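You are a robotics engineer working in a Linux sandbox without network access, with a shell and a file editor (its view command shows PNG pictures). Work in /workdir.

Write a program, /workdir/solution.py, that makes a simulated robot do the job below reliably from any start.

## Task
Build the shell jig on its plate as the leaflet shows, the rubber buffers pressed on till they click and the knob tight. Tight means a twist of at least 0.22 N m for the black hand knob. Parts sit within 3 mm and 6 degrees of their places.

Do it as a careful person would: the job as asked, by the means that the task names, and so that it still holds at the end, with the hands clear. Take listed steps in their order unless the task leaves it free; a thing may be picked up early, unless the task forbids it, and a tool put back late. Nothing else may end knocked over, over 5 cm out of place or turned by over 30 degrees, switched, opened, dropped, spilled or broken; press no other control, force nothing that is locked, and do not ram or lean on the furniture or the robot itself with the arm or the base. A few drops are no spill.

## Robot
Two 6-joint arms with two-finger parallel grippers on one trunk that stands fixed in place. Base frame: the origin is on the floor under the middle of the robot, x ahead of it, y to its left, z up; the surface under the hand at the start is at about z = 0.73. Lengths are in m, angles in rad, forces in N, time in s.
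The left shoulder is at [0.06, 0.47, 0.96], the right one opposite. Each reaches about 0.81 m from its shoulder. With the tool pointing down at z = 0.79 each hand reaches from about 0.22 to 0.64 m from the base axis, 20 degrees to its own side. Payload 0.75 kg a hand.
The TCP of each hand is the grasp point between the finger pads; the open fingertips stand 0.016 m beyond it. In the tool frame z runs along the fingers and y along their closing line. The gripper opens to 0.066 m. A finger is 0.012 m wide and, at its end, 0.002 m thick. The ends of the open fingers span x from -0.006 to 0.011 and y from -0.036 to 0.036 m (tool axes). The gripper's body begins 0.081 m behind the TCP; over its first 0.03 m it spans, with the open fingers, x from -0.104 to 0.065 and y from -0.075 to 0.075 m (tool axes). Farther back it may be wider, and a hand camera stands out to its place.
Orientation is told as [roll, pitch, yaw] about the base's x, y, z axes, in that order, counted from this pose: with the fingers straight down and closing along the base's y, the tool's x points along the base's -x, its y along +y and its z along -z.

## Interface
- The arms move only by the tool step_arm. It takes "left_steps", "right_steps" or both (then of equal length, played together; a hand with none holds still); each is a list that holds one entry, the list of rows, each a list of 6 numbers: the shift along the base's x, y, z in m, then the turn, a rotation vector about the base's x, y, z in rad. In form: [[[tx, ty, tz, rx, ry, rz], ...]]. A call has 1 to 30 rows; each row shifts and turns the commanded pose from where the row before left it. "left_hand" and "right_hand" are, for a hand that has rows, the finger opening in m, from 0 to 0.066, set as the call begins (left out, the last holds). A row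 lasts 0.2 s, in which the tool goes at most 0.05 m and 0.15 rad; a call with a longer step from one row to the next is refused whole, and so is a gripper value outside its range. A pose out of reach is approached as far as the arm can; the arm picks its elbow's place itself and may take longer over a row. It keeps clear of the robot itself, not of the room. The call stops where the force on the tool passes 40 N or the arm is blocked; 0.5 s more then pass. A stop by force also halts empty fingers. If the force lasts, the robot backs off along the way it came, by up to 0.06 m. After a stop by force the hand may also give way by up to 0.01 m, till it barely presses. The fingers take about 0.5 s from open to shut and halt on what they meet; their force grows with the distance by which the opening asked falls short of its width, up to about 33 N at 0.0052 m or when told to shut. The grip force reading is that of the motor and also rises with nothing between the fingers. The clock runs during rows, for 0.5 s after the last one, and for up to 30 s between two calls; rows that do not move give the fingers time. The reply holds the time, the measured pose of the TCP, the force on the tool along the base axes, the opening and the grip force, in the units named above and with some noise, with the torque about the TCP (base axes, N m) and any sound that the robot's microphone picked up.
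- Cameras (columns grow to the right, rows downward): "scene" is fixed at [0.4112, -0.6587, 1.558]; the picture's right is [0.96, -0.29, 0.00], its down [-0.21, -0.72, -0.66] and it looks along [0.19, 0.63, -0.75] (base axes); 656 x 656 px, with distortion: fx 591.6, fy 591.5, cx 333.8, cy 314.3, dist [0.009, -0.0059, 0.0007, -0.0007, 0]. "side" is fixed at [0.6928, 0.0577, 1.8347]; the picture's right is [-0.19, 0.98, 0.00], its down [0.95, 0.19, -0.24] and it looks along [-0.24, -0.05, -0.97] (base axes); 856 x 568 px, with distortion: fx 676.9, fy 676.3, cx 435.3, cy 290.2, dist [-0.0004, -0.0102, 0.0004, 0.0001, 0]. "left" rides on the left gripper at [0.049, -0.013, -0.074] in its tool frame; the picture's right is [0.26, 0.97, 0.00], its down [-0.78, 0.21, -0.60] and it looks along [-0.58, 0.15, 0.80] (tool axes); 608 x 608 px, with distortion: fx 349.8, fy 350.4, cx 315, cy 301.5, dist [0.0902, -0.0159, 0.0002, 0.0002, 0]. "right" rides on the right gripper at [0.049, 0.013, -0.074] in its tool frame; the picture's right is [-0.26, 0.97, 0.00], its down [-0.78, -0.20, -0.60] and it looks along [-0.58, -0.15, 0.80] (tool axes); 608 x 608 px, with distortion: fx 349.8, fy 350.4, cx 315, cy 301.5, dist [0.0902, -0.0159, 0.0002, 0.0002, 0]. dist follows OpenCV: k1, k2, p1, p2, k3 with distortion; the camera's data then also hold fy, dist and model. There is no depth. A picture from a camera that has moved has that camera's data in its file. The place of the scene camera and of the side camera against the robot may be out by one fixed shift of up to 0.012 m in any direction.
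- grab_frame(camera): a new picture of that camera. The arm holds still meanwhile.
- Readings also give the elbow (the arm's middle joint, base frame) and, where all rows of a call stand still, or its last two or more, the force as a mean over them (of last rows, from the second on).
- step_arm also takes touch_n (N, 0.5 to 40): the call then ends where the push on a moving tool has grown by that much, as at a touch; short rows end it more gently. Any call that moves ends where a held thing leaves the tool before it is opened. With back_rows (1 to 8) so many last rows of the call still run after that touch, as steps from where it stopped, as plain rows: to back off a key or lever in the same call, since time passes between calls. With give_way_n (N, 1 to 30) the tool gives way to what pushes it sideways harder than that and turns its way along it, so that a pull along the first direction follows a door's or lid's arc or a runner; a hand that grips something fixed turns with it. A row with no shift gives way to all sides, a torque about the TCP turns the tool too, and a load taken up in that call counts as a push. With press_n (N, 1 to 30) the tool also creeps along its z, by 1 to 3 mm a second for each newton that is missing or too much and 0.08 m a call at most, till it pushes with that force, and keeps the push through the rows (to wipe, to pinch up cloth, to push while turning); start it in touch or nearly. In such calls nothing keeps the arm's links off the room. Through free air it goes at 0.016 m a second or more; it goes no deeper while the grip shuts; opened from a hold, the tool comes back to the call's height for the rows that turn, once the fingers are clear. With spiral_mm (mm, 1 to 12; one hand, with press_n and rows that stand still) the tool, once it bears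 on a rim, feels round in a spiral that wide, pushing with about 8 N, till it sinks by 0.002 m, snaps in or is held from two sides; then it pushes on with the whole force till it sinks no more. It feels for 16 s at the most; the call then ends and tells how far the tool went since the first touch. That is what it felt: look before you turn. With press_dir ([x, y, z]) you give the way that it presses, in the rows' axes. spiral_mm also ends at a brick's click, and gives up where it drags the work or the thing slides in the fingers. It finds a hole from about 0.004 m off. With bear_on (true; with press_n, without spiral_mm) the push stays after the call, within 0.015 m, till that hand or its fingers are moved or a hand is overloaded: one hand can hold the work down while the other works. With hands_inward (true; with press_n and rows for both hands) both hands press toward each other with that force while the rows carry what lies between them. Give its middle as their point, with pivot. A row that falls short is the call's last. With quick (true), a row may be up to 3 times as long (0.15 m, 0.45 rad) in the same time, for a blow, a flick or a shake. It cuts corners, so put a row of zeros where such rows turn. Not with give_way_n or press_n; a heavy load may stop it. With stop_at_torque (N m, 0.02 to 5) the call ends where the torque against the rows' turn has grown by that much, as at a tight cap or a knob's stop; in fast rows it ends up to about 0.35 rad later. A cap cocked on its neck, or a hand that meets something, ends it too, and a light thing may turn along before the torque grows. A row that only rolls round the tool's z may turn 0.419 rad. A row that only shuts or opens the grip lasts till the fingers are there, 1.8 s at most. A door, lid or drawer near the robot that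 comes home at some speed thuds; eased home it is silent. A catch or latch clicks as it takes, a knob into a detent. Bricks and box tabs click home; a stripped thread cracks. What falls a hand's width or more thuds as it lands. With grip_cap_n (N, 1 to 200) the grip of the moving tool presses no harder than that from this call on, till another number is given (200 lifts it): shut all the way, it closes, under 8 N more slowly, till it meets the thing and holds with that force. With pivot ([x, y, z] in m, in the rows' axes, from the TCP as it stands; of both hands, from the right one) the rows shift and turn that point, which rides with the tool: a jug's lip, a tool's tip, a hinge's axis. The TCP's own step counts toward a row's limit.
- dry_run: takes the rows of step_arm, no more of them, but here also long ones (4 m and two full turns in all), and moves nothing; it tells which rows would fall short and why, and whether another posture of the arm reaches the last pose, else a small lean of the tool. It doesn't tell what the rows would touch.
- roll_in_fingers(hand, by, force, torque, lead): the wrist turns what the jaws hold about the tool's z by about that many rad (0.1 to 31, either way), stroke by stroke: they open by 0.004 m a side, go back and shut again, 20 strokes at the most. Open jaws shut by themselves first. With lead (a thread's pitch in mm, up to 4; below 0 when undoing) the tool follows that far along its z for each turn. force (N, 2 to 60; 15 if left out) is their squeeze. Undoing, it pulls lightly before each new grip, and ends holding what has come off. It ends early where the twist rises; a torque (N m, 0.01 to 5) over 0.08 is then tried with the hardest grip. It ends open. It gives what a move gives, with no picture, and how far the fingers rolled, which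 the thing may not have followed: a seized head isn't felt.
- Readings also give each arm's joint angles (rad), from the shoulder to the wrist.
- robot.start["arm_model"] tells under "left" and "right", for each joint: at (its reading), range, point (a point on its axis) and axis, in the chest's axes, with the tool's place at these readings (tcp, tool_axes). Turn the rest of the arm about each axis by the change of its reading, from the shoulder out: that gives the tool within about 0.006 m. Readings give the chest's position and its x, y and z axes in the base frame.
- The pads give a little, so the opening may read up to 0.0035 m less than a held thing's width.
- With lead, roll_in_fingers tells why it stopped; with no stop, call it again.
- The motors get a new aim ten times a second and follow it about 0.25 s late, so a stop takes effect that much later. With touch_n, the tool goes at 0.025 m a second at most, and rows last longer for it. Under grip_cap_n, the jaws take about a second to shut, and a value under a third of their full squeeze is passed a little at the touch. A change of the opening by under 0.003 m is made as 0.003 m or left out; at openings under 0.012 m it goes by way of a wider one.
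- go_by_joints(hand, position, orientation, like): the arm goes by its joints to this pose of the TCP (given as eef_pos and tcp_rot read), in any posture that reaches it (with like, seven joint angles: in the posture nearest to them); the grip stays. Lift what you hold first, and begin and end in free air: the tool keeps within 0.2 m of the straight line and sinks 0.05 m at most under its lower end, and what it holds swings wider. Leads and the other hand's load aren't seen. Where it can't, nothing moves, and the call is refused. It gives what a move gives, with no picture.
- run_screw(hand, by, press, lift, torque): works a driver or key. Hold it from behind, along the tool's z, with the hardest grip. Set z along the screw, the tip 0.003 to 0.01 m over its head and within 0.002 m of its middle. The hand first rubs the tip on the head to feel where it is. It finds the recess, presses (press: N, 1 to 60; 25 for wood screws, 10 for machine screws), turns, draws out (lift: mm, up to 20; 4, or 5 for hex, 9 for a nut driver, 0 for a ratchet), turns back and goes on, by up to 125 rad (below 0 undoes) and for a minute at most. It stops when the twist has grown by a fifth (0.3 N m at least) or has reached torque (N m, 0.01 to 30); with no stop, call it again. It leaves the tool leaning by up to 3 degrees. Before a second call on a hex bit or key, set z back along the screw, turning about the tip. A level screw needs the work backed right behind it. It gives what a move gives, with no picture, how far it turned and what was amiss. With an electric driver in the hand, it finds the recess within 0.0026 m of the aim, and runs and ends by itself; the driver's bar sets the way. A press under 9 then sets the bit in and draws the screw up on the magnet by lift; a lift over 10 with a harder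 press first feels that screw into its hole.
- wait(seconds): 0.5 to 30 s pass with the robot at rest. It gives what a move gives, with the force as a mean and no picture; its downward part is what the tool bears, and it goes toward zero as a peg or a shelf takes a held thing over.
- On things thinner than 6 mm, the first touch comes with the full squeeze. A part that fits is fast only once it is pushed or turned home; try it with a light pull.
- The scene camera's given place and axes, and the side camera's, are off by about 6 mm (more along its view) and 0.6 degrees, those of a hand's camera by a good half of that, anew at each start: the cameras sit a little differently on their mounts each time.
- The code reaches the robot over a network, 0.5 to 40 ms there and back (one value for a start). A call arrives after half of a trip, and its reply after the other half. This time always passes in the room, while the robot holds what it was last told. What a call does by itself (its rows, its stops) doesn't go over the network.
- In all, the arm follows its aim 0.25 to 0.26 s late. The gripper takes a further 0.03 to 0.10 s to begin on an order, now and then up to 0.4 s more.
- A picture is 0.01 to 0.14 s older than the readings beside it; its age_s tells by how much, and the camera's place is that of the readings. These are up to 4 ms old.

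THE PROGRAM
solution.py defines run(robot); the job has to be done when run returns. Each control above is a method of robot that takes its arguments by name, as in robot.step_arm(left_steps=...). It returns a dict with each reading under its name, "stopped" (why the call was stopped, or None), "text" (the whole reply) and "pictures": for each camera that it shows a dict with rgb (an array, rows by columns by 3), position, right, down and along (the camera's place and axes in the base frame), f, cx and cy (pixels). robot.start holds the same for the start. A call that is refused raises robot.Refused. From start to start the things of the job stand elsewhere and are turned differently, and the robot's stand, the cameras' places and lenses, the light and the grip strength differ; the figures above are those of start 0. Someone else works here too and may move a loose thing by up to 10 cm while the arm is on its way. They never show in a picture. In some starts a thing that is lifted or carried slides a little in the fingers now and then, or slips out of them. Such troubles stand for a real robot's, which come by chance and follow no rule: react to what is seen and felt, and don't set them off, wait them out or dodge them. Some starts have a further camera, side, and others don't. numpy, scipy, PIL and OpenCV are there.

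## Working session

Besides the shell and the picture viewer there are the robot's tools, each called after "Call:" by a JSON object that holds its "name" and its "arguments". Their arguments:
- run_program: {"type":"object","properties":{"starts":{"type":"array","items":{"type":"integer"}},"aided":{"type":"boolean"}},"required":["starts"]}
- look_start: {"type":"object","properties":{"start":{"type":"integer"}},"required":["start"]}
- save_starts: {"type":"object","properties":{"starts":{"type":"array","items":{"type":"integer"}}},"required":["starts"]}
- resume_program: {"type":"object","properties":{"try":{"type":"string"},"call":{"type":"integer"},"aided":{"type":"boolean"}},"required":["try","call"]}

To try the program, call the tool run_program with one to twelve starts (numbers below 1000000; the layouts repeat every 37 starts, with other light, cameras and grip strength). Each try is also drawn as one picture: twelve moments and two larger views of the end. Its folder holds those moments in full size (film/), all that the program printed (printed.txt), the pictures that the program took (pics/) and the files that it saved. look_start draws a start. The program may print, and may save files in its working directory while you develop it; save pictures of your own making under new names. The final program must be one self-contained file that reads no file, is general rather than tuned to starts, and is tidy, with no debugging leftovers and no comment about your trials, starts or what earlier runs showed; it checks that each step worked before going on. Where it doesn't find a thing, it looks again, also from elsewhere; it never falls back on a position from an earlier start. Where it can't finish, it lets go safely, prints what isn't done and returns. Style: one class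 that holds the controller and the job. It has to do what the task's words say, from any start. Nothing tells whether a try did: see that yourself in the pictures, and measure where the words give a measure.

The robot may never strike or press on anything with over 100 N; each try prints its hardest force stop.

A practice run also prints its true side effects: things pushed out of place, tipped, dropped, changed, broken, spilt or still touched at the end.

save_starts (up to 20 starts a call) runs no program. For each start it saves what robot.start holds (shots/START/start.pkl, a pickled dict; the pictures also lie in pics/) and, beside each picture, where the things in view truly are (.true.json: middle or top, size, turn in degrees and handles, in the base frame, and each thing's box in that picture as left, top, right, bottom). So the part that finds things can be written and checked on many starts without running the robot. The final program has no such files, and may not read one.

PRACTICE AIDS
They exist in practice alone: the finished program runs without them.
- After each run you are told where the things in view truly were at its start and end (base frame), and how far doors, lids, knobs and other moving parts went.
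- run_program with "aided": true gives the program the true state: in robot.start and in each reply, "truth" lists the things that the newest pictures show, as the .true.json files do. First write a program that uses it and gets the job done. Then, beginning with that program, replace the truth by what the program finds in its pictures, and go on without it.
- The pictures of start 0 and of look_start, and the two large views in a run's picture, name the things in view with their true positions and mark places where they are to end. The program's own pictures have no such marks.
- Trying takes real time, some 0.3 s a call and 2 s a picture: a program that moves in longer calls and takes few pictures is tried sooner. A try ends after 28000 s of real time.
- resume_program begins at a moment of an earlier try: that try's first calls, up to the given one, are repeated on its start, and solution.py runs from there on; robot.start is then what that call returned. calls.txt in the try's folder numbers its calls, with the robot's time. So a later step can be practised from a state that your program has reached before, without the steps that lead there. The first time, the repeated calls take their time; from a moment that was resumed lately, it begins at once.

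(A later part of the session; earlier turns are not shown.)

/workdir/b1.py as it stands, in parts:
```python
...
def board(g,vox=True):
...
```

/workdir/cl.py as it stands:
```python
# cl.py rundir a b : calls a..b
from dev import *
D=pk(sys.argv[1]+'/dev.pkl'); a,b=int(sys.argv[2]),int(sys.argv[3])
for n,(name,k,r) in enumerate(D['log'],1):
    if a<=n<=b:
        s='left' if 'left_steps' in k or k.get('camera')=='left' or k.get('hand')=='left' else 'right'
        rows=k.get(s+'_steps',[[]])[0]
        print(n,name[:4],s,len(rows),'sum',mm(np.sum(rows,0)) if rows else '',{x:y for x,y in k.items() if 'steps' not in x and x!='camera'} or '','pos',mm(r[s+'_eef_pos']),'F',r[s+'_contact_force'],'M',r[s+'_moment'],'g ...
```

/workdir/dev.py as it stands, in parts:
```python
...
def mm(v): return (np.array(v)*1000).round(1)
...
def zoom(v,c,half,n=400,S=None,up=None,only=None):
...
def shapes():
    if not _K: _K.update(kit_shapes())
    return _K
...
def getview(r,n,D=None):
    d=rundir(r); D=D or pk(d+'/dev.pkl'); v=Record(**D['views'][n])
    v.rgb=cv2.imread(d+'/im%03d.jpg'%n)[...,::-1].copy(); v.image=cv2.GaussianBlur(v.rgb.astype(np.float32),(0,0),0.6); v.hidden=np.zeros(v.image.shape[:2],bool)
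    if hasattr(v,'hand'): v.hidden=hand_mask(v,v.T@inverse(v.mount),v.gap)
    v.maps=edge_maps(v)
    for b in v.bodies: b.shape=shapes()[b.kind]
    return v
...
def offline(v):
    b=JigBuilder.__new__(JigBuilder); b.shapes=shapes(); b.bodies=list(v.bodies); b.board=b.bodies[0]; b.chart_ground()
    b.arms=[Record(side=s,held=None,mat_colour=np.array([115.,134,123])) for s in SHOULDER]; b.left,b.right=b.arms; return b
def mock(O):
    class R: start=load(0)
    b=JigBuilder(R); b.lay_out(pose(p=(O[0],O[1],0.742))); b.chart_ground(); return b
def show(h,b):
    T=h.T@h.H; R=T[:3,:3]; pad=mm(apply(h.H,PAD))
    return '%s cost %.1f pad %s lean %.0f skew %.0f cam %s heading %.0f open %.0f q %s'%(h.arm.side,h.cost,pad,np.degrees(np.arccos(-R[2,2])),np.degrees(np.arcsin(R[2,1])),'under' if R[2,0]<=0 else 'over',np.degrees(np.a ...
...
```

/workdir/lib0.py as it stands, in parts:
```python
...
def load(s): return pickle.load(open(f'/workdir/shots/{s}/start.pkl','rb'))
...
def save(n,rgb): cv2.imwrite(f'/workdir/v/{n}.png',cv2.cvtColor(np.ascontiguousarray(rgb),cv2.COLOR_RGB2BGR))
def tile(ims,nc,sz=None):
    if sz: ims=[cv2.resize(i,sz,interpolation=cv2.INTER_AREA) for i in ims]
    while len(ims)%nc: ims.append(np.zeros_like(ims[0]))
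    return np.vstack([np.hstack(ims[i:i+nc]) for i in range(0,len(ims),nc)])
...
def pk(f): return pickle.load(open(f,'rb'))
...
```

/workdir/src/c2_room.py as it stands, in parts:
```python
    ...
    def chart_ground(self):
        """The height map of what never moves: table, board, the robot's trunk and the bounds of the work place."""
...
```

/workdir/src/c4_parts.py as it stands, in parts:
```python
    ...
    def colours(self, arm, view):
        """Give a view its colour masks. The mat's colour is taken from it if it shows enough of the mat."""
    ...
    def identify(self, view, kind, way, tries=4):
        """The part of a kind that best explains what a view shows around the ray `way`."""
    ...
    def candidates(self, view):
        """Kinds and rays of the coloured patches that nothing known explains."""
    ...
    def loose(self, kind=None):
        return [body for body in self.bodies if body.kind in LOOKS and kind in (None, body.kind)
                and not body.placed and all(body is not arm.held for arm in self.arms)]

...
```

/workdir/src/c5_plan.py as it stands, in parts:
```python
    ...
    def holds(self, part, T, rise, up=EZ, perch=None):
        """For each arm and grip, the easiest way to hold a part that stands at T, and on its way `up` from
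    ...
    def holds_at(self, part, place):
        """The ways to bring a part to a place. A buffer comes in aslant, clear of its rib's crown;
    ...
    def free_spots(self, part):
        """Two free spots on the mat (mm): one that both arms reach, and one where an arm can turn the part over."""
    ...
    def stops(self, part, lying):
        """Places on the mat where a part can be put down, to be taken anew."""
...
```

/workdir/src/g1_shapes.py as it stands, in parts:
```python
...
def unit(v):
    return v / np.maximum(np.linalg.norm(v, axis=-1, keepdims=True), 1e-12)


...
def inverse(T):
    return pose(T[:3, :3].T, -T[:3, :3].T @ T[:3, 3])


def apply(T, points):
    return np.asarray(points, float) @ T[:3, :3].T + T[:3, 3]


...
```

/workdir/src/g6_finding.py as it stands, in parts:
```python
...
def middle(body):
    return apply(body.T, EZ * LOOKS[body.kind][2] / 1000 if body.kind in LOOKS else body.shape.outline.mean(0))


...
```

```bash
cd /workdir && awk '/PLACE 15 /{f=1} f' runs/026_start154/log.txt | cut -c1-170 | head -60; python3 cl.py runs/026_start154 525 541 | cut -c1-210
```

```text
[450 2723s] === PLACE 15 knob
[453 2731s] look right im 76 score 0.72 corr [-0.2 0.8 0.3 -0.8 -0.2 0.6]
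[455 2741s] look right im 77 score 0.70 corr [-0.0 -0.6 -0.8 -0.6 -0.1 0.4]
[457 2755s] look right im 78 score 0.77 corr [-0.2 0.9 -0.7 -0.9 -0.0 0.4]
[457 2760s] examine True knob [-30.8 -300.9 11.8] tilt 0 rests True TRUE [-30.0 -301.0 12.0] tilt 0
[457 2762s] PLAN 1s knob [-30.8 -300.9 11.8] tilt 0 
     take right cost 0.9 pad [0.0 1.1 16.0] rel 0 lean 0 skew -0 cam under open 49 q [0.43 0.69 1.54 0.02 0.89 0.15] 
     put  right cost 4.2 pad [0.0 1.1 16.0] rel 0 lean 0 skew 0 cam under open 54 q [ 0.65  0.96  0.85  0.01  1.31 -1.43] at [0.0 -158.3 44.7] tilt 0
[460 2771s] look right im 79 score 0.76 corr [-0.3 0.6 0.3 -0.7 -0.3 0.5]
[460 2771s]   follow True [0.2 0.1 3.7 -0.0 -0.2 -0.0] knob [-29.5 -302.7 11.8] tilt 0 TRUE [-30.0 -301.0 12.0] tilt 0
[461 2773s]   arrive 1 to [-4.2 4.0 -1.1 -0.1 -0.3 -0.2]
[462 2775s]   arrive 1 to [-1.2 1.5 -2.5 -0.5 -0.2 0.2]
[464 2779s] picked knob gap 0.0355
[466 2786s] look right im 80 score 0.72 corr [-0.2 -2.0 -0.5 -0.2 -0.1 -0.2]
[466 2787s]   held 0.52 grip [-1.8 5.8 0.2 -0.8 -1.1 0.2] knob [1.7 -155.3 87.5] tilt 1 TRUE [1.0 -155.0 88.0] tilt 0
[467 2791s]   arrive 1 to [0.8 -2.8 -2.3 -0.2 -0.2 -0.4]
[468 2794s]   lower to 7.8 True calls 0 off [1.1 0.0 -3.1 -0.0 0.1 -0.2]
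[469 2797s]     push 3 moved [-1.2 -1.4 -2.2 0.2 0.0 -0.3] F [11.1, 8.4, 13.6] gap 0.0355
[471 2816s]   stroke 4.3 False -0.00 0.0355
[472 2819s]     push -3 moved [-1.5 -0.8 -0.8 -0.2 0.0 0.2] F [15.6, 11.7, -12.7] gap 0.0355
[476 2828s] look right im 81 score 0.77 corr [1.1 -2.2 1.3 -0.4 0.3 0.1]
[476 2830s]   follow True [-2.1 -0.9 0.3 -0.2 -0.2 -0.5] knob [-1.3 -158.2 63.4] tilt 0 TRUE [0.0 -158.0 64.0] tilt 0
[476 2830s]   sits False [0.2 6.7 3.6]
[479 2846s] look right im 82 score 0.74 corr [0.7 1.0 0.9 -0.4 -0.3 -0.9]
[480 2848s]   arrive 1 to [1.3 -1.2 -6.1 -1.0 0.2 -0.3]
[482 2876s]   stroke 6.7 False 0.07 0.0357
[488 2912s]   stroke 5.9 False 0.10 0.0357
[494 2947s]   stroke 5.2 False 0.02 0.0357
[500 2982s]   stroke 4.4 False 0.02 0.0357
[506 3019s]   stroke 3.7 False 0.03 0.0357
[512 3058s]   stroke 2.9 False 0.05 0.0357
[518 3106s]   stroke 2.2 False 0.08 0.0357
[524 3161s]   stroke 1.4 False 0.07 0.0357
[530 3204s]   stroke 0.7 False 0.10 0.0357
   STOPPED 535 stopped in row 7 (right hand): the torque grew by the amount asked; the commanded pose is now the measured one
[535 3227s]   stroke -0.1 True -0.31 0.036
[539 3236s] !!! TROUBLE the fingers did not close on the knob ['fill', 'fill', 'tighten', 'regrip']
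[542 3240s] recovered
[542 3240s] === PLACE 15 knob
[546 3254s] look right im 83 score 0.68 corr [-0.6 0.7 0.4 -0.4 0.4 0.3]
[546 3256s]   follow True [-3.2 -5.4 -338.5 0.4 0.2 -6.6] knob [-0.9 -157.7 56.7] tilt 0 TRUE [0.0 -158.0 57.0] tilt 0
[546 3256s]   sits True [0.3 0.0 8.2]
[550 3274s] look right im 84 score 0.73 corr [0.7 0.7 0.6 -0.1 -0.3 -0.7]
[553 3284s]   arrive 3 to [7.0 -4.4 29.8 1.0 -0.0 3.5]
   STOPPED 555 stopped in row 3 (right hand): the torque grew by the amount asked; the commanded pose is now the measured one
[555 3297s]   stroke 0.0 True -0.09 0.036
[558 3305s]   stroke 0.0 False 0.08 0.0537
[560 3339s]   stroke 0.0 True 0.73 0.0355
[564 3356s] look right im 85 score 0.71 corr [1.1 -1.9 -1.1 -0.1 -0.2 -0.0]
[564 3357s]   follow True [-6.3 15.7 -236.5 -0.5 -0.7 -0.2] knob [-1.0 -158.1 56.5] tilt 1 TRUE [0.0 -158.0 57.0] tilt 0
[564 3357s]   sits True [0.6 -0.2 12.4]
[564 3357s] CHECKPOINT p15
525 step right 2 sum [-2.2 -1.2 -9.1 -1.7 23.1 -1. ]  pos [ 522.1 -128.7  815.9] F [-6.5, -4.5, -0.2] M [0.01, -0.38, 0.03] gap 0.0357 
526 step right 4 sum [0. 0. 0. 0. 0. 0.] {'right_hand': 0.054} pos [ 521.7 -128.6  816.5] F [-7.9, -5.9, -2.0] M [0.1, -0.27, -0.01] gap 0.0537 
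527 step right 30 sum [  -5.3    3.1    8.2 -128.2 -190.5 3774.6]  pos [ 516.  -125.9  816.4] F [7.7, 5.9, -4.8] M [0.11, -0.31, -0.02] gap 0.0537 
528 step right 4 sum [0. 0. 0. 0. 0. 0.] {'grip_cap_n': 14, 'right_hand': 0.0} pos [ 516.  -125.4  816.7] F [20.4, 15.5, -0.3] M [-0.43, 0.27, -0.01] gap 0.0357 
529 step right 30 sum [    7.6    -1.9     0.2    87.    145.5 -3775.6] {'stop_at_torque': 0.12} pos [ 521.6 -128.1  815. ] F [14.1, 10.0, -0.2] M [-0.25, 0.0, 0.12] gap 0.0357 
530 step right 1 sum [0. 0. 0. 0. 0. 0.] {'stop_at_torque': 0.12} pos [ 521.6 -128.1  815.1] F [13.4, 9.5, -0.1] M [-0.32, 0.21, 0.11] gap 0.0357 
531 step right 2 sum [-2.8 -0.7 -9.2 -4.3 22.4 10.1]  pos [ 521.4 -128.2  815.1] F [-16.2, -11.3, 0.6] M [0.13, -0.5, 0.03] gap 0.0357 
532 step right 4 sum [0. 0. 0. 0. 0. 0.] {'right_hand': 0.054} pos [ 521.2 -128.1  815.2] F [5.6, 3.8, -1.1] M [-0.16, 0.03, 0.0] gap 0.0537 
533 step right 29 sum [  -4.7    2.6    8.3 -125.6 -189.7 3763.5]  pos [ 515.  -125.7  815.5] F [9.5, 8.3, -4.6] M [-0.11, 0.08, -0.01] gap 0.0537 
534 step right 4 sum [0. 0. 0. 0. 0. 0.] {'grip_cap_n': 14, 'right_hand': 0.0} pos [ 515.3 -125.3  816.3] F [-3.8, -2.0, -3.5] M [0.25, -0.19, -0.03] gap 0.0357 
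535 step right 30 sum [    7.5    -1.8     0.5    87.    145.4 -3775.7] {'stop_at_torque': 0.12} pos [ 516.2 -122.6  815.7] F [-3.8, -2.1, 0.0] M [0.1, -0.3, -0.31] gap 0.036 stopped in row 7 (right hand): the 
536 step right 2 sum [  4.    3.5  16.2  19.3 -24.5  -0.8]  pos [ 516.1 -122.7  815.9] F [6.1, 5.2, -7.4] M [0.09, -0.11, -0.2] gap 0.0357 
537 step right 4 sum [0. 0. 0. 0. 0. 0.] {'right_hand': 0.054} pos [ 518.3 -121.   819.6] F [14.5, 10.6, -4.2] M [-0.09, 0.11, -0.01] gap 0.0537 
538 step right 5 sum [  1.1  -3.4   7.9  -3.4 -30.7 556.4]  pos [ 519.3 -123.5  828.2] F [11.6, 9.4, -4.7] M [0.02, -0.24, -0.04] gap 0.0537 
539 step right 4 sum [0. 0. 0. 0. 0. 0.] {'grip_cap_n': 200, 'right_hand': 0.0} pos [ 520.3 -126.   829.6] F [6.1, 3.2, -2.5] M [-0.12, 0.0, 0.0] gap 0.0 
540 step right 2 sum [ 2.6 -0.5  5.8 17.5  3.8 28.5]  pos [ 520.8 -123.9  833.6] F [0.0, 0.5, -5.7] M [0.09, -0.3, 0.01] gap 0.0 
541 step right 4 sum [0. 0. 0. 0. 0. 0.] {'right_hand': 0.012} pos [ 521.3 -123.7  835.9] F [-1.9, -0.6, -5.1] M [0.12, -0.33, -0.03] gap 0.012 
```

```bash
cd /workdir && awk '/PLACE 15 /{f=1} f' runs/026_start160/log.txt | grep -v look | cut -c1-170 | tail -32; python3 cl.py runs/026_start160 607 620 | cut -c1-210; awk '/PLACE 15 /{f=1} f' runs/026_start167/log.txt | grep -v look | cut -c1-170 | tail -12;  python3 cl.py runs/026_start167 592 603 | cut -c1-210
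```

```text
[561 3395s]   follow True [-1.8 0.5 -0.6 -0.5 0.4 -0.4] knob [0.5 -157.9 62.8] tilt 1 TRUE [0.0 -158.0 64.0] tilt 0
[561 3395s]   sits False [0.4 6.1 13.5]
[565 3408s]   arrive 1 to [-1.4 4.4 -1.6 -0.2 1.2 0.1]
[567 3438s]   stroke 6.1 False 0.07 0.037
[572 3472s]   stroke 5.4 False 0.02 0.037
[577 3507s]   stroke 4.6 False 0.03 0.0369
[582 3536s]   stroke 3.9 False 0.03 0.0369
[587 3574s]   stroke 3.1 False 0.04 0.0365
[592 3613s]   stroke 2.4 False 0.04 0.0357
[597 3667s]   stroke 1.6 False 0.01 0.0357
[602 3719s]   stroke 0.9 False 0.07 0.0357
[607 3767s]   stroke 0.1 False 0.06 0.0357
   STOPPED 612 stopped in row 4 (right hand): the torque grew by the amount asked; the commanded pose is now the measured one
[612 3789s]   stroke -0.6 True -0.26 0.0357
   STOPPED 617 stopped in row 3 (right hand): the force on the tool passed its limit at 40 N (the readings are from after the stop); the commanded pose is now the measure
[617 3805s] !!! TROUBLE the right arm was stopped: stopped in row 3 (right hand): the force on the tool passed its limit at 40 N (the readings are from after the stop); t
[620 3813s] recovered
[620 3813s] === PLACE 15 knob
[623 3824s]   follow True [8.5 1.3 -457.4 -0.5 0.3 -5.9] knob [0.3 -158.0 56.9] tilt 1 TRUE [0.0 -158.0 57.0] tilt 0
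[623 3824s]   sits True [0.6 0.2 11.2]
[630 3843s]   arrive 4 to [4.5 -6.7 0.3 -0.3 0.3 3.7]
   STOPPED 632 stopped in row 4 (right hand): the torque grew by the amount asked; the commanded pose is now the measured one
[632 3852s]   stroke 0.2 True -0.27 0.0357
[637 3877s]   stroke 0.2 False 0.22 0.0365
[642 3908s]   stroke 0.2 False 0.38 0.0367
   STOPPED 647 stopped in row 3 (right hand): the torque grew by the amount asked; the commanded pose is now the measured one
[647 3927s]   stroke -0.5 True -0.12 0.0365
   STOPPED 652 stopped in row 17 (right hand): the torque grew by the amount asked; the commanded pose is now the measured one
[652 3954s]   stroke -0.5 True -0.09 0.0359
[656 3965s]   follow True [66.2 16.0 -371.1 0.4 0.7 0.3] knob [0.8 -158.5 57.0] tilt 4 TRUE [1.0 -157.0 57.0] tilt 0
[656 3965s]   sits True [0.7 0.3 64.0]
[656 3965s] CHECKPOINT p15
607 step right 30 sum [   -0.7    -7.4    -1.4   324.9   -96.3 -3756.8] {'stop_at_torque': 0.12} pos [ 519.6 -128.3  810.6] F [4.8, 2.5, -1.7] M [0.26, -0.44, 0.1] gap 0.0357 
608 step right 2 sum [  1.1  -3.2  -6.4 -14.4   7.7   4.4]  pos [ 519.5 -128.4  810.6] F [-9.4, -8.3, 0.4] M [0.29, -0.19, 0.05] gap 0.0357 
609 step right 4 sum [0. 0. 0. 0. 0. 0.] {'right_hand': 0.054} pos [ 519.1 -128.5  810.9] F [-7.1, -6.2, -1.4] M [0.29, -0.2, -0.01] gap 0.0538 
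610 step right 29 sum [  -0.4   10.6    7.1 -290.4   98.9 3754.2]  pos [ 518.9 -120.2  810.1] F [21.2, 16.9, -4.2] M [-0.15, 0.34, -0.09] gap 0.0538 
611 step right 4 sum [0. 0. 0. 0. 0. 0.] {'grip_cap_n': 14, 'right_hand': 0.0} pos [ 518.2 -120.5  810.4] F [13.3, 11.0, -0.4] M [-0.13, 0.29, -0.02] gap 0.0357 
612 step right 30 sum [   -0.7    -7.4    -0.7   324.8   -96.3 -3757. ] {'stop_at_torque': 0.12} pos [ 519.3 -120.1  810.3] F [17.4, 14.0, 3.3] M [-0.2, 0.38, -0.29] gap 0.0357 stopped in row 4 (right hand): th
613 step right 2 sum [  4.2   3.7  16.7  22.  -23.7  -0.8]  pos [ 519.2 -120.   810.4] F [17.1, 14.0, -7.3] M [-0.4, 0.02, -0.12] gap 0.0357 
614 step right 4 sum [0. 0. 0. 0. 0. 0.] {'right_hand': 0.054} pos [ 520.5 -118.8  813.9] F [13.0, 10.5, -4.4] M [-0.29, 0.15, -0.03] gap 0.0538 
615 step right 3 sum [  2.7  -1.8   6.8 -16.3 -10.5 272.5]  pos [ 525.1 -119.7  821.3] F [21.7, 17.7, -3.0] M [-0.21, 0.26, -0.02] gap 0.0538 
616 step right 4 sum [0. 0. 0. 0. 0. 0.] {'grip_cap_n': 200, 'right_hand': 0.0} pos [ 520.1 -122.8  821.2] F [0.7, 0.5, -0.1] M [-0.02, -0.16, 0.01] gap 0.0367 
617 step right 30 sum [  -2.1    2.6  -10.1   11.4    8.4 -289.8] {'stop_at_torque': 0.45} pos [ 520.2 -122.8  821. ] F [15.0, 12.8, 4.0] M [-0.11, 0.28, -0.03] gap 0.0367 stopped in row 3 (right hand): the for
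618 step right 2 sum [  3.9   3.4  16.5  22.1 -24.7   0.9]  pos [ 520.1 -122.8  821.2] F [8.8, 6.8, -7.7] M [-0.02, -0.35, 0.05] gap 0.0367 
619 step right 4 sum [0. 0. 0. 0. 0. 0.] {'right_hand': 0.04870000000000001} pos [ 520.7 -122.4  824. ] F [3.4, 2.4, -3.9] M [-0.19, 0.07, -0.02] gap 0.0486 
620 step right 7 sum [  1.7   1.1  50.2  16.2 -21.5  -5.8]  pos [ 524.1 -118.8  871.7] F [0.7, -0.8, -7.5] M [0.1, -0.38, 0.0] gap 0.0486 
[565 2927s]   stroke 3.9 False 0.10 0.0358
[570 2959s]   stroke 3.2 False 0.09 0.0358
[575 2997s]   stroke 2.4 False 0.11 0.0358
[580 3041s]   stroke 1.7 False 0.06 0.0358
[585 3080s]   stroke 0.9 False 0.14 0.0358
   STOPPED 590 stopped in row 4 (right hand): the torque grew by the amount asked; the commanded pose is now the measured one
[590 3095s]   stroke 0.2 True -0.22 0.0358
[595 3128s]   stroke 0.2 False 0.39 0.0367
[600 3164s]   stroke 0.2 True 0.61 0.0368
[604 3173s]   follow True [7.1 -3.3 637.5 0.5 0.5 0.4] knob [0.3 -157.2 57.1] tilt 1 TRUE [0.0 -158.0 57.0] tilt 0
[604 3173s]   sits True [0.6 0.4 14.4]
[604 3173s] CHECKPOINT p15
592 step right 4 sum [0. 0. 0. 0. 0. 0.] {'right_hand': 0.054} pos [420.4 -33.5 817.1] F [7.9, 8.4, -6.1] M [-0.01, -0.13, 0.02] gap 0.0538 
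593 step right 3 sum [ -1.5  -5.  -13.6   1.8  19.7 278.3]  pos [420.  -34.6 814.9] F [-4.0, -3.9, -2.1] M [0.17, -0.29, -0.02] gap 0.0538 
594 step right 4 sum [0. 0. 0. 0. 0. 0.] {'grip_cap_n': 200, 'right_hand': 0.0} pos [420.1 -35.1 814.8] F [11.8, 14.8, 2.7] M [-0.52, 0.11, -0.01] gap 0.037 
595 step right 30 sum [   0.5    2.7    3.2  -12.7   -6.8 -291. ] {'stop_at_torque': 0.45} pos [419.2 -34.3 815. ] F [-9.3, -11.5, -3.7] M [0.19, -0.1, 0.38] gap 0.0367 
596 step right 2 sum [  0.7   2.1  10.9  18.  -11.   73.6]  pos [419.2 -34.3 815. ] F [3.5, 5.0, -8.4] M [-0.49, -0.04, -0.2] gap 0.0368 
597 step right 4 sum [0. 0. 0. 0. 0. 0.] {'right_hand': 0.054} pos [418.8 -33.4 815.7] F [6.6, 7.2, -5.4] M [-0.29, 0.09, 0.0] gap 0.0538 
598 step right 3 sum [  1.8  -3.7  -2.7   2.7  -4.4 219. ]  pos [421.5 -35.2 816. ] F [6.4, 7.0, -5.0] M [-0.04, -0.15, 0.03] gap 0.0538 
599 step right 4 sum [0. 0. 0. 0. 0. 0.] {'grip_cap_n': 200, 'right_hand': 0.0} pos [421.2 -34.7 816.2] F [8.6, 9.9, -1.2] M [-0.13, 0.09, -0.02] gap 0.0365 
600 step right 30 sum [  -2.4    1.7   -8.2  -23.2   11.7 -292.6] {'stop_at_torque': 0.45} pos [420.9 -34.6 816.6] F [1.3, -0.7, 0.6] M [-0.04, 0.17, 0.61] gap 0.0368 
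601 step right 2 sum [  2.3   1.6  12.6  16.5 -14.1  96.3]  pos [420.9 -34.6 816.6] F [12.0, 15.4, -5.5] M [-0.43, 0.07, -0.2] gap 0.0368 
602 step right 4 sum [0. 0. 0. 0. 0. 0.] {'right_hand': 0.054} pos [420.8 -33.1 819.7] F [11.0, 12.5, -4.0] M [-0.32, 0.1, 0.01] gap 0.0538 
603 step right 7 sum [  0.4   2.4  49.8  29.1 -11.   32.8]  pos [421.7 -29.8 867.1] F [5.2, 6.3, -5.5] M [0.16, -0.28, -0.02] gap 0.0538 
```

```bash
cd /workdir && awk '/PLACE 3 /{f=1} f' runs/026_start175/log.txt | cut -c1-190 | head -40; awk '/PLACE 0 /{f=1} /PLACE 2/{f=0} f' runs/026_start160/log.txt | cut -c1-170 | sed -n '1,12p;30,50p'; grep -h 'held' runs/026_start*/log.txt | awk '{gsub(/[][]/,""); if (sqrt($9*$9+$10*$10+$11*$11)>2.5 || $7*$7>1600) print}' | cut -c1-170
```

```text
[93 951s] === PLACE 3 low rib
[93 1007s] PLAN 26s low rib [-10.0 216.0 58.6] tilt 0 
     take left cost 5.0 pad [42.0 0.0 60.2] rel 20 lean 20 skew -0 cam under open 24 q [-0.33  0.35  2.05  0.23  0.43 -0.59] 
     put  left cost 4.1 pad [42.0 0.0 60.2] rel 20 lean 20 skew -0 cam under open 24 q [-0.84  0.78  1.18  0.26  0.97 -1.02] at [0.0 -62.0 14.7] tilt 0
[95 1028s] look left im 23 score 0.68 corr [1.1 1.0 0.3 -0.5 0.4 -0.9]
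[95 1028s]   follow True [1.6 -1.5 2.6 0.5 0.4 -0.4] low rib [-9.6 216.3 58.2] tilt 0 TRUE [-10.0 216.0 58.0] tilt 0
[96 1030s]   arrive 1 to [6.5 5.6 -5.3 0.1 -0.5 -0.2]
[99 1036s]   arrive 3 to [2.4 3.2 2.8 -0.3 -0.4 0.2]
[101 1041s] picked low rib gap 0.0116
   STOPPED 102 stopped in row 4 (left hand): the held thing left the tool; the commanded pose is now the measured one
[102 1047s] !!! TROUBLE the left arm was stopped: stopped in row 4 (left hand): the held thing left the tool; the commanded pose is now the measured one ['bring', 'insert', 'put', 'hover', '
[105 1053s] recovered
[105 1053s] === PLACE 3 low rib
[105 1096s] PLAN 16s low rib [-9.6 216.3 58.2] tilt 0 
     take left cost 5.1 pad [-42.0 0.0 59.6] rel 20 lean 20 skew 0 cam under open 24 q [-0.33  0.35  2.05  0.24  0.43 -0.6 ] 
     put  left cost 4.1 pad [-42.0 0.0 59.6] rel 20 lean 20 skew 0 cam under open 24 q [-0.84  0.78  1.18  0.27  0.97 -1.02] at [0.0 -62.0 14.7] tilt 0
   STOPPED 106 stopped in row 11 (left hand): the force on the tool passed its limit at 47 N (the readings are from after the stop); the commanded pose is now the measured one
[106 1117s] picked low rib gap 0.0123
[106 1117s] !!! TROUBLE the left arm was stopped: stopped in row 11 (left hand): the force on the tool passed its limit at 47 N (the readings are from after the stop); the commanded pose is 
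[106 1117s] recovered
[106 1117s] === PLACE 3 low rib
[106 1130s] PLAN 6s low rib [-9.6 216.3 58.2] tilt 0 
     take left cost 4.5 pad [54.0 0.0 38.6] rel 10 lean 10 skew 0 cam under open 24 q [-0.31  0.43  1.96  0.05  0.59 -0.42] 
     put  left cost 5.1 pad [54.0 0.0 38.6] rel 10 lean 10 skew -0 cam under open 24 q [-0.8   0.86  1.07  0.09  1.1  -0.89] at [0.0 -62.0 14.7] tilt 0
   STOPPED 107 stopped in row 8 (left hand): the force on the tool passed its limit at 57 N (the readings are from after the stop); the commanded pose is now the measured one
[107 1157s] picked low rib gap 0.012
[107 1157s] !!! TROUBLE the left arm was stopped: stopped in row 8 (left hand): the force on the tool passed its limit at 57 N (the readings are from after the stop); the commanded pose is n
[107 1157s] recovered
[107 1157s] === PLACE 3 low rib
[107 1196s] PLAN 23s low rib [-9.6 216.3 58.2] tilt 0 
     take left cost 4.5 pad [-54.0 0.0 38.6] rel 10 lean 10 skew 0 cam under open 24 q [-0.31  0.43  1.96  0.05  0.59 -0.42] 
     put  left cost 5.1 pad [-54.0 0.0 38.6] rel 10 lean 10 skew 0 cam under open 24 q [-0.8   0.86  1.07  0.09  1.1  -0.89] at [0.0 -62.0 14.7] tilt 0
   STOPPED 108 stopped in row 4 (left hand): the force on the tool passed its limit at 49 N (the readings are from after the stop); the commanded pose is now the measured one
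[108 1279s] picked low rib gap 0.0121
[108 1279s] !!! TROUBLE the left arm was stopped: stopped in row 4 (left hand): the force on the tool passed its limit at 49 N (the readings are from after the stop); the commanded pose is n
[108 1279s] recovered
[108 1279s] === PLACE 3 low rib
[108 1293s] PLAN 5s low rib [-9.6 216.3 58.2] tilt 0 
     take left cost 5.1 pad [-48.0 0.0 38.6] rel 15 lean 15 skew 0 cam under open 24 q [-0.32  0.41  2.01  0.14  0.48 -0.51] 
     put  left cost 4.7 pad [-48.0 0.0 38.6] rel 15 lean 15 skew 0 cam under open 24 q [-0.82  0.84  1.13  0.18  1.01 -0.95] at [0.0 -62.0 14.7] tilt 0
[25 477s] === PLACE 0 long rib
[25 503s] PLAN 13s long rib [-10.0 345.0 70.3] tilt 0 
     take left cost 5.7 pad [-18.0 0.0 95.7] rel 30 lean 30 skew 0 cam under open 24 q [-0.32  0.25  2.1   0.61  0.36 -0.78] 
     put  left cost 5.8 pad [-18.0 0.0 95.7] rel 30 lean 30 skew 0 cam under open 24 q [-0.6   1.01  0.67 -0.4   1.21  1.11] at [24.0 -0.0 14.7] tilt 0
[28 534s] look left im 11 score 0.37 corr [12.9 0.3 5.5 -6.7 -0.7 -5.4]
[28 534s]   follow False [0.0 0.0 0.0 0.0 0.0 0.0] long rib [-10.0 345.0 70.3] tilt 0 TRUE [-10.0 350.0 70.0] tilt 5
[28 534s] picked long rib gap 0.0276
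[28 534s] !!! TROUBLE the long rib is no longer where it was ['fill', 'fill', 'bring', 'carry', 'pick', 'pick']
[28 534s] recovered
[28 534s] === PLACE 0 long rib
[28 560s] PLAN 14s long rib [-10.0 345.0 70.3] tilt 0 
     take left cost 5.6 pad [18.0 0.0 95.7] rel 30 lean 30 skew -0 cam under open 24 q [-0.3   0.25  2.08  0.52  0.37 -0.69] 
[53 715s] === PLACE 1 long rib
[53 731s] PLAN 5s long rib [-10.0 388.0 70.3] tilt 0 
     take left cost 2.7 pad [18.0 0.0 87.9] rel 20 lean 20 skew -0 cam under open 24 q [-0.17  0.3   1.97  0.17  0.56 -0.23] 
     put  left cost 3.6 pad [18.0 0.0 87.9] rel 20 lean 20 skew -0 cam under open 24 q [-0.7   0.91  0.85 -0.23  1.2   0.98] at [-24.0 0.0 14.7] tilt 0
[55 748s] look left im 15 score 0.55 corr [1.7 0.2 -0.4 0.3 0.3 -1.3]
[55 749s]   follow True [0.3 -0.6 3.2 6.7 0.8 0.4] long rib [-3.3 388.8 70.7] tilt 0 TRUE [-2.0 389.0 70.0] tilt 0
[56 754s]   arrive 1 to [1.2 2.5 -2.9 0.5 -0.3 -0.6]
[57 755s]   arrive 1 to [0.1 0.3 1.3 -0.6 -0.1 -1.2]
[59 763s] picked long rib gap 0.0116
[62 789s] look left im 16 score 0.69 corr [1.0 1.6 0.5 -0.4 -0.2 -0.6]
[62 798s]   held 0.07 grip [0.0 0.0 0.0 0.0 0.0 0.0] long rib [2.5 14.0 120.2] tilt 4 TRUE [15.0 24.0 94.0] tilt 17
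[63 839s] !!! TROUBLE the long rib is not to be seen in the hand ['fill', 'fill', 'bring', 'insert', 'put', 'hover', 'observe']
[66 867s] look left im 17 score 0.71 corr [1.2 1.0 -0.2 0.1 0.4 -0.1]
[66 872s]   held 0.71 grip [-20.4 211.9 -2.5 16.0 0.6 20.0] long rib [-6.4 392.4 102.1] tilt 10 TRUE [-6.0 392.0 102.0] tilt 11
[70 907s]   arrive 4 to [-3.8 -1.6 8.8 -0.7 0.5 -0.5]
[71 910s]   lower to 16.5 True calls 0 off [2.6 -1.1 0.6 0.3 1.0 0.6]
[73 918s]     push 2.5 moved [-0.3 -0.8 -0.3 0.0 -0.1 -0.1] F [1.6, 0.4, 7.3] gap 0.0116
[74 922s]     push 5 moved [-0.1 -2.5 -4.6 0.4 -0.3 -0.4] F [3.5, -1.3, 13.3] gap 0.0116
[74 922s]   lower to -1.0 False calls 3 off [3.2 -9.8 -3.2 3.8 0.6 2.2]
[77 931s] recovered
[77 931s] === PLACE 1 long rib
66 872s   held 0.71 grip -20.4 211.9 -2.5 16.0 0.6 20.0 long rib -6.4 392.4 102.1 tilt 10 TRUE -6.0 392.0 102.0 tilt 11
110 1214s   held 0.73 grip 3.6 -43.6 -3.1 0.7 0.2 0.5 tall rib -1.2 -0.1 233.1 tilt 2 TRUE -1.0 0.0 233.0 tilt 3
550 3310s   held 0.45 grip 4.3 0.8 -1.3 -2.6 0.8 -1.3 knob -4.6 -158.2 87.3 tilt 0 TRUE -3.0 -157.0 88.0 tilt 2
128 1026s   held 0.64 grip 2.6 -109.1 0.2 -0.0 0.1 0.8 low rib 0.8 60.6 201.2 tilt 6 TRUE 1.0 62.0 201.0 tilt 6
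184 1277s   held 0.55 grip -1.5 57.8 0.2 0.2 -0.0 0.1 buffer 64.2 -65.5 127.5 tilt 2 TRUE 65.0 -64.0 126.0 tilt 2
40 595s   held 0.75 grip -1.0 100.0 -0.5 2.8 0.1 13.4 long rib 23.6 -0.4 93.2 tilt 5 TRUE 24.0 0.0 93.0 tilt 6
61 676s   held 0.73 grip 0.2 -42.7 -0.8 -0.4 -0.1 3.5 long rib 26.7 -2.3 103.4 tilt 2 TRUE 27.0 -2.0 102.0 tilt 3
201 1667s   held 0.63 grip 0.6 -5.9 -0.1 -0.1 0.2 -2.7 buffer 59.6 -62.1 126.6 tilt 0 TRUE 60.0 -61.0 126.0 tilt 1
311 2301s   held 0.79 grip 0.0 72.2 0.1 0.5 -0.0 -1.0 buffer -61.9 62.6 124.2 tilt 5 TRUE -61.0 63.0 124.0 tilt 4
510 3180s   held 0.63 grip -1.2 -24.4 0.1 0.5 -0.1 -5.2 buffer 59.1 0.8 150.5 tilt 1 TRUE 60.0 2.0 150.0 tilt 3
782 4149s   held 0.75 grip -0.4 31.1 0.0 -2.0 -0.4 1.5 sleeve 7.1 -152.0 92.0 tilt 0 TRUE 6.0 -153.0 94.0 tilt 1
1058 5154s   held 0.49 grip -0.3 -12.5 0.4 -0.4 0.8 11.2 knob 0.1 -155.1 85.1 tilt 2 TRUE 1.0 -153.0 87.0 tilt 2
```

```bash
cd /workdir
cat >> dev.py <<'E'
def fromck(d,name):
    b=mock((0.5,0.03))
    class U(pickle.Unpickler):
        def persistent_load(_,k): return b.shapes[k]
    vars(b).update(U(open('/workdir/runs/%s/ck_%s.pkl'%(d,name),'rb')).load()); b.chart_ground(); return b
def loc(b,p): return mm(apply(inverse(b.board.T),middle(p)))
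E
cat > t.py <<'E'
from dev import *
b=fromck('026_start149','p9')
for p in b.loose(): print(p.kind,loc(b,p),p.T[2,2].round(2))
p=b.loose('buffer')[0]
t=time.time(); here=b.holds(p,p.T,0.04); print(len(here),time.time()-t)
for k,h in sorted(here.items(),key=lambda x:x[1].cost):
    rel=np.degrees(np.arccos(-h.H[2,2]))
    if rel<145: print(k,'rel %.0f'%rel,show(h,b))
print(b.free_spots(p))
for st in b.stops(p,True):
    hs=b.holds_at(p,st); print(len(hs),sorted({int(round(np.degrees(np.arccos(-h.H[2,2])))) for h in hs.values()}),len(hs.keys()&here.keys()))
E
python3 t.py
```

```text
pin [ 242.9 -183.8   -4.7] -0.0
pin [ 251.7 -237.6   -0.1] 0.61
post [-139.1  -28.1   24.2] 1.0
pin [ 122.7 -198.8   19. ] 1.0
strap [-154.3 -328.1    2.4] 0.99
sleeve [ -65.3 -382.1    8.6] 1.0
knob [ -16.8 -419.3    3.2] 0.98
buffer [-114.  -445.8   -3.8] -1.0
44 5.079759836196899
('right', 258) rel 144 right cost 3.1 pad [0. 0. 7.] lean 36 skew 0 cam over heading 9 open 32 q [ 0.19  0.73  1.75 -0.03  1.29  0.04]
('right', 256) rel 138 right cost 3.1 pad [0. 0. 7.] lean 42 skew 0 cam over heading 9 open 32 q [ 0.19  0.8   1.66 -0.03  1.42  0.04]
('right', 55) rel 144 right cost 4.0 pad [0.  0.  8.5] lean 36 skew -0 cam under heading 109 open 32 q [-0.16  0.57  2.12  0.66  0.92 -2.62]
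('right', 259) rel 144 right cost 4.2 pad [0. 0. 7.] lean 36 skew -0 cam under heading 109 open 32 q [-0.16  0.56  2.13  0.66  0.92 -2.61]
('right', 53) rel 138 right cost 4.5 pad [0.  0.  8.5] lean 42 skew -0 cam under heading 114 open 32 q [-0.19  0.64  2.04  0.64  1.06 -2.68]
('right', 257) rel 138 right cost 4.6 pad [0. 0. 7.] lean 42 skew -0 cam under heading 114 open 32 q [-0.19  0.63  2.04  0.64  1.06 -2.68]
('right', 51) rel 132 right cost 4.8 pad [0.  0.  8.5] lean 48 skew -0 cam under heading 119 open 32 q [-0.2   0.72  1.94  0.61  1.19 -2.73]
('right', 255) rel 132 right cost 5.0 pad [0. 0. 7.] lean 48 skew -0 cam under heading 119 open 32 q [-0.2   0.71  1.94  0.61  1.2  -2.73]
('right', 49) rel 126 right cost 5.1 pad [0.  0.  8.5] lean 54 skew -0 cam under heading 125 open 32 q [-0.2   0.8   1.84  0.57  1.34 -2.76]
('right', 253) rel 126 right cost 5.2 pad [0. 0. 7.] lean 54 skew -0 cam under heading 125 open 32 q [-0.2   0.79  1.84  0.57  1.34 -2.76]
('right', 54) rel 144 right cost 5.5 pad [0.  0.  8.5] lean 36 skew 0 cam over heading 9 open 32 q [ 0.19  0.73  1.75 -0.03  1.29  0.04]
('right', 52) rel 138 right cost 5.5 pad [0.  0.  8.5] lean 42 skew 0 cam over heading 9 open 32 q [ 0.19  0.81  1.66 -0.03  1.42  0.04]
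('right', 117) rel 126 right cost 8.7 pad [ 0.  0. 10.] lean 54 skew -0 cam under heading 125 open 32 q [-0.2   0.8   1.84  0.57  1.33 -2.76]
(array([-140, -100,    0]), array([-140,  160,    0]))
124 [48, 54, 60, 66, 72, 78, 84, 90, 96, 102, 108, 114, 120, 126, 132] 0
151 [42, 48, 54, 60, 66, 72, 78, 84, 90, 96, 102, 108, 114, 120, 126, 132, 138, 144] 0
161 [36, 42, 48, 54, 60, 66, 72, 78, 84, 90, 96, 102, 108, 114, 120, 126, 132, 138] 0
48 [72, 78, 84, 90, 96, 102] 0
120 [54, 60, 66, 72, 78, 84, 90, 96, 102, 108, 114, 120, 126, 132] 0
148 [36, 42, 48, 54, 60, 66, 72, 78, 84, 90, 96, 102, 108, 114, 120, 126, 132] 0
163 [42, 48, 54, 60, 66, 72, 78, 84, 90, 96, 102, 108, 114, 120, 126, 132, 138, 144] 0
48 [78, 84, 90, 96, 102, 108] 0
```

```bash
cd /workdir && sed -n '698,745p' runs/026_start182/log.txt | cut -c1-190; sed -n '516,535p' runs/026_start182/log.txt | cut -c1-190
```

```text
[1040 5082s] === PLACE 15 knob
[1043 5092s] look right im 135 score 0.71 corr [-0.0 -0.5 0.1 -0.3 -0.4 0.4]
[1045 5105s] look right im 136 score 0.61 corr [-0.1 -0.6 0.2 0.7 0.5 -0.5]
[1045 5111s] examine True knob [-134.1 -384.1 11.9] tilt 0 rests True TRUE [-134.0 -385.0 12.0] tilt 0
[1045 5113s] PLAN 0s knob [-134.1 -384.1 11.9] tilt 0 
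     take right cost 2.2 pad [0.0 1.1 16.0] rel 0 lean 0 skew 0 cam under open 49 q [ 0.75  0.34  2.24  0.05  0.55 -0.  ] 
     put  right cost 4.2 pad [0.0 1.1 16.0] rel 0 lean 0 skew 0 cam under open 54 q [ 0.88  0.93  0.9   0.03  1.3  -2.2 ] at [0.0 -158.3 44.7] tilt 0
[1048 5125s] look right im 137 score 0.67 corr [0.2 -0.1 -0.1 -0.0 -0.5 0.3]
[1048 5125s]   follow True [0.0 -0.1 -7.8 -0.7 -0.6 -0.1] knob [-134.9 -384.7 11.8] tilt 0 TRUE [-134.0 -385.0 12.0] tilt 0
[1052 5133s]   arrive 4 to [11.1 -10.8 -1.5 1.4 0.5 3.3]
[1054 5137s]   arrive 2 to [-1.9 -1.9 3.0 -0.5 0.2 1.8]
[1056 5144s] picked knob gap 0.035
[1058 5153s] look right im 138 score 0.69 corr [0.1 -0.3 -0.7 -0.4 0.0 -0.8]
[1058 5154s]   held 0.49 grip [-0.3 -12.5 0.4 -0.4 0.8 11.2] knob [0.1 -155.1 85.1] tilt 2 TRUE [1.0 -153.0 87.0] tilt 2
[1071 5191s] !!! TROUBLE the right hand does not come to its place ['fill', 'fill', 'bring', 'insert', 'start_thread', 'enter', 'arrive', 'arrive']
   STOPPED 1072 stopped in row 5 (right hand): the held thing left the tool; the commanded pose is now the measured one
[1075 5201s] recovered
[1075 5201s] === PLACE 15 knob
[1075 5201s] seek ['knob']
[1078 5211s] look right im 139 score 0.73 corr [-0.5 -0.2 0.1 -0.5 -0.0 -0.3]
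[1080 5225s] look right im 140 score 0.67 corr [-1.6 -0.7 0.2 -0.3 0.2 -0.1]
[1082 5241s] look right im 141 score 0.74 corr [-0.3 0.6 1.1 -2.0 -1.0 -0.3]
[1084 5251s] look right im 142 score 0.72 corr [0.3 -0.2 0.1 -0.7 -0.4 -0.2]
[1086 5259s] look right im 143 score 0.73 corr [0.3 -0.1 0.2 -0.7 -0.3 0.1]
[1091 5272s] look left im 144 score 0.73 corr [0.6 -0.3 -1.4 -0.3 -0.2 0.3]
[1094 5284s] look right im 145 score 0.76 corr [1.0 -2.0 -1.0 -0.5 -0.3 2.0]
[1098 5302s] look left im 146 score 0.64 corr [-0.9 0.3 0.8 -0.6 1.0 0.6]
   STOPPED 1099 stopped in row 6 (right hand): the force on the tool passed its limit at 48 N (the readings are from after the stop); the commanded pose is now the measured one
[1099 5311s] !!! TROUBLE the right arm was stopped: stopped in row 6 (right hand): the force on the tool passed its limit at 48 N (the readings are from after the stop); the commanded pose i
[1099 5311s] recovered
[1099 5311s] === PLACE 15 knob
[1099 5311s] seek ['knob']
[1102 5336s] look right im 147 score 0.66 corr [-1.4 -0.5 1.0 -0.1 -0.0 -0.2]
[1104 5346s] look right im 148 score 0.79 corr [0.3 -0.7 0.1 0.2 0.2 0.5]
[1106 5359s] look right im 149 score 0.76 corr [0.0 0.1 0.4 -0.1 0.1 0.6]
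[1108 5369s] look right im 150 score 0.65 corr [-1.5 -1.1 1.1 -0.3 0.2 -0.1]
[1108 5371s] sought; missing []
      knob [7.7 -226.7 11.9] tilt 180 0.62
[1110 5377s] look right im 151 score 0.72 corr [-0.3 -2.4 2.0 -0.4 0.1 -0.0]
[1112 5390s] look right im 152 score 0.68 corr [-2.0 -2.0 0.3 -0.3 0.1 0.3]
[1114 5408s] look right im 153 score 0.72 corr [-0.3 -0.4 -0.3 0.0 -0.5 0.2]
[1114 5413s] examine False knob [7.7 -226.7 11.9] tilt 180 rests True TRUE [8.0 -227.0 12.0] tilt 180
[1114 5413s] seek ['knob']
[1116 5421s] look right im 154 score 0.72 corr [-1.4 -1.6 1.8 -0.5 0.5 0.1]
[1118 5433s] look right im 155 score 0.66 corr [-1.5 -0.8 0.6 -0.2 0.0 -0.1]
[1120 5444s] look right im 156 score 0.74 corr [0.3 -0.6 2.4 -0.2 0.2 0.5]
[1122 5456s] look right im 157 score 0.76 corr [0.1 -0.0 0.1 0.1 0.1 0.7]
[1124 5464s] look right im 158 score 0.60 corr [1.4 -0.0 0.7 0.1 -0.7 -1.3]
[735 3974s] === PLACE 12 sleeve
[739 3990s] look left im 98 score 0.68 corr [-0.4 0.9 -0.6 -0.3 0.4 0.4]
[739 3994s] examine True sleeve [-131.8 -118.7 8.5] tilt 0 rests True TRUE [-131.0 -119.0 9.0] tilt 0
[739 4001s] PLAN 4s sleeve [-131.8 -118.7 8.5] tilt 0 
     take right cost 1.0 pad [0.0 0.0 10.0] rel 12 lean 12 skew 0 cam under open 30 q [ 1.12  0.76  1.44  0.06  0.72 -0.02] 
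     put  right cost 1.3 pad [0.0 0.0 10.0] rel 12 lean 12 skew 0 cam under open 30 q [0.88 0.84 1.22 0.04 0.87 0.06] at [0.0 -158.3 14.7] tilt 0
[743 4023s] look right im 99 score 0.64 corr [0.0 0.6 0.7 -0.2 0.1 -0.3]
[743 4023s]   follow True [0.9 -0.4 2.2 0.2 -0.4 -0.3] sleeve [-131.6 -119.1 8.2] tilt 0 TRUE [-131.0 -119.0 9.0] tilt 0
[747 4030s]   arrive 4 to [-24.9 10.0 1.4 -0.7 -1.3 3.2]
[753 4042s]   arrive 6 to [-11.4 -8.7 -9.4 1.1 -1.0 -0.1]
   STOPPED 755 stopped in row 5 (right hand): the held thing left the tool; the commanded pose is now the measured one
[755 4049s] picked sleeve gap 0.0
[755 4049s] !!! TROUBLE the right arm was stopped: stopped in row 5 (right hand): the held thing left the tool; the commanded pose is now the measured one ['carry', 'pick', 'pick', 'shift', 
[758 4053s] recovered
[758 4053s] === PLACE 12 sleeve
[758 4053s] seek ['sleeve']
[761 4064s] look left im 100 score 0.67 corr [-1.2 0.4 -0.1 -0.3 -0.1 0.0]
[765 4083s] look right im 101 score 0.62 corr [0.2 -0.4 0.5 -0.4 -0.0 -0.6]
[765 4085s] sought; missing []
      sleeve [-125.0 -122.3 8.9] tilt 0 0.73
```

```bash
cd /workdir && cat > t.py <<'E'
from dev import *
r='runs/026_start182'; D=pk(r+'/dev.pkl'); ims=[]
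for n in (139,140,150,151,152,153):
    v=getview(r,n,D); b=offline(v); b.colours(b.right,v)
    c=apply(b.board.T,(0.008,-0.227,0.012))
    b.bodies=[x for x in b.bodies if x.kind!='knob']
    p=b.identify(v,'knob',unit(c-v.T[:3,3]),60 if n>150 else 4)
    print(n,loc(b,p),p.T[2,2].round(2),p.rests,'score %.2f shown %.2f fill %.2f contrast %.2f'%(p.score,p.shown,p.fill,p.contrast),[k for k,w in b.candidates(v)])
    ims.append(zoom(v,c,0.045,300,S=b.bodies+[p],only=[p]))
    w=Record(**vars(v)); w.image=np.dstack([v.masks['black']*255.0]*3).astype(np.float32); ims.append(zoom(w,c,0.045,300))
save('a',tile(ims,6,(300,300)))
E
python3 t.py
```

```text
139 [   7.4 -227.8    8.9] -1.0 True score 0.69 shown 0.94 fill 0.61 contrast 0.49 ['knob', 'buffer', 'sleeve', 'pin', 'pin', 'pin', 'pin', 'pin', 'pin', 'pin', 'pin']
140 [   7.4 -227.8    8.9] -1.0 True score 0.62 shown 0.91 fill 0.59 contrast 0.56 ['knob', 'buffer', 'buffer', 'pin', 'pin', 'pin']
150 [   7.3 -227.7    8.9] -1.0 True score 0.63 shown 1.00 fill 0.59 contrast 0.57 ['knob', 'buffer', 'buffer', 'sleeve', 'pin', 'pin', 'pin']
151 [   7.1 -227.7    9. ] -1.0 True score 0.49 shown 1.00 fill 0.65 contrast 0.42 ['knob', 'buffer', 'buffer', 'sleeve']
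152 [   7.4 -227.7    8.9] -1.0 True score 0.57 shown 1.00 fill 0.64 contrast 0.48 ['knob', 'buffer', 'buffer', 'sleeve', 'pin', 'pin', 'pin']
153 [   7.6 -227.9    8.8] -1.0 True score 0.62 shown 1.00 fill 0.65 contrast 0.45 ['knob', 'buffer', 'buffer', 'buffer', 'sleeve', 'sleeve']
```

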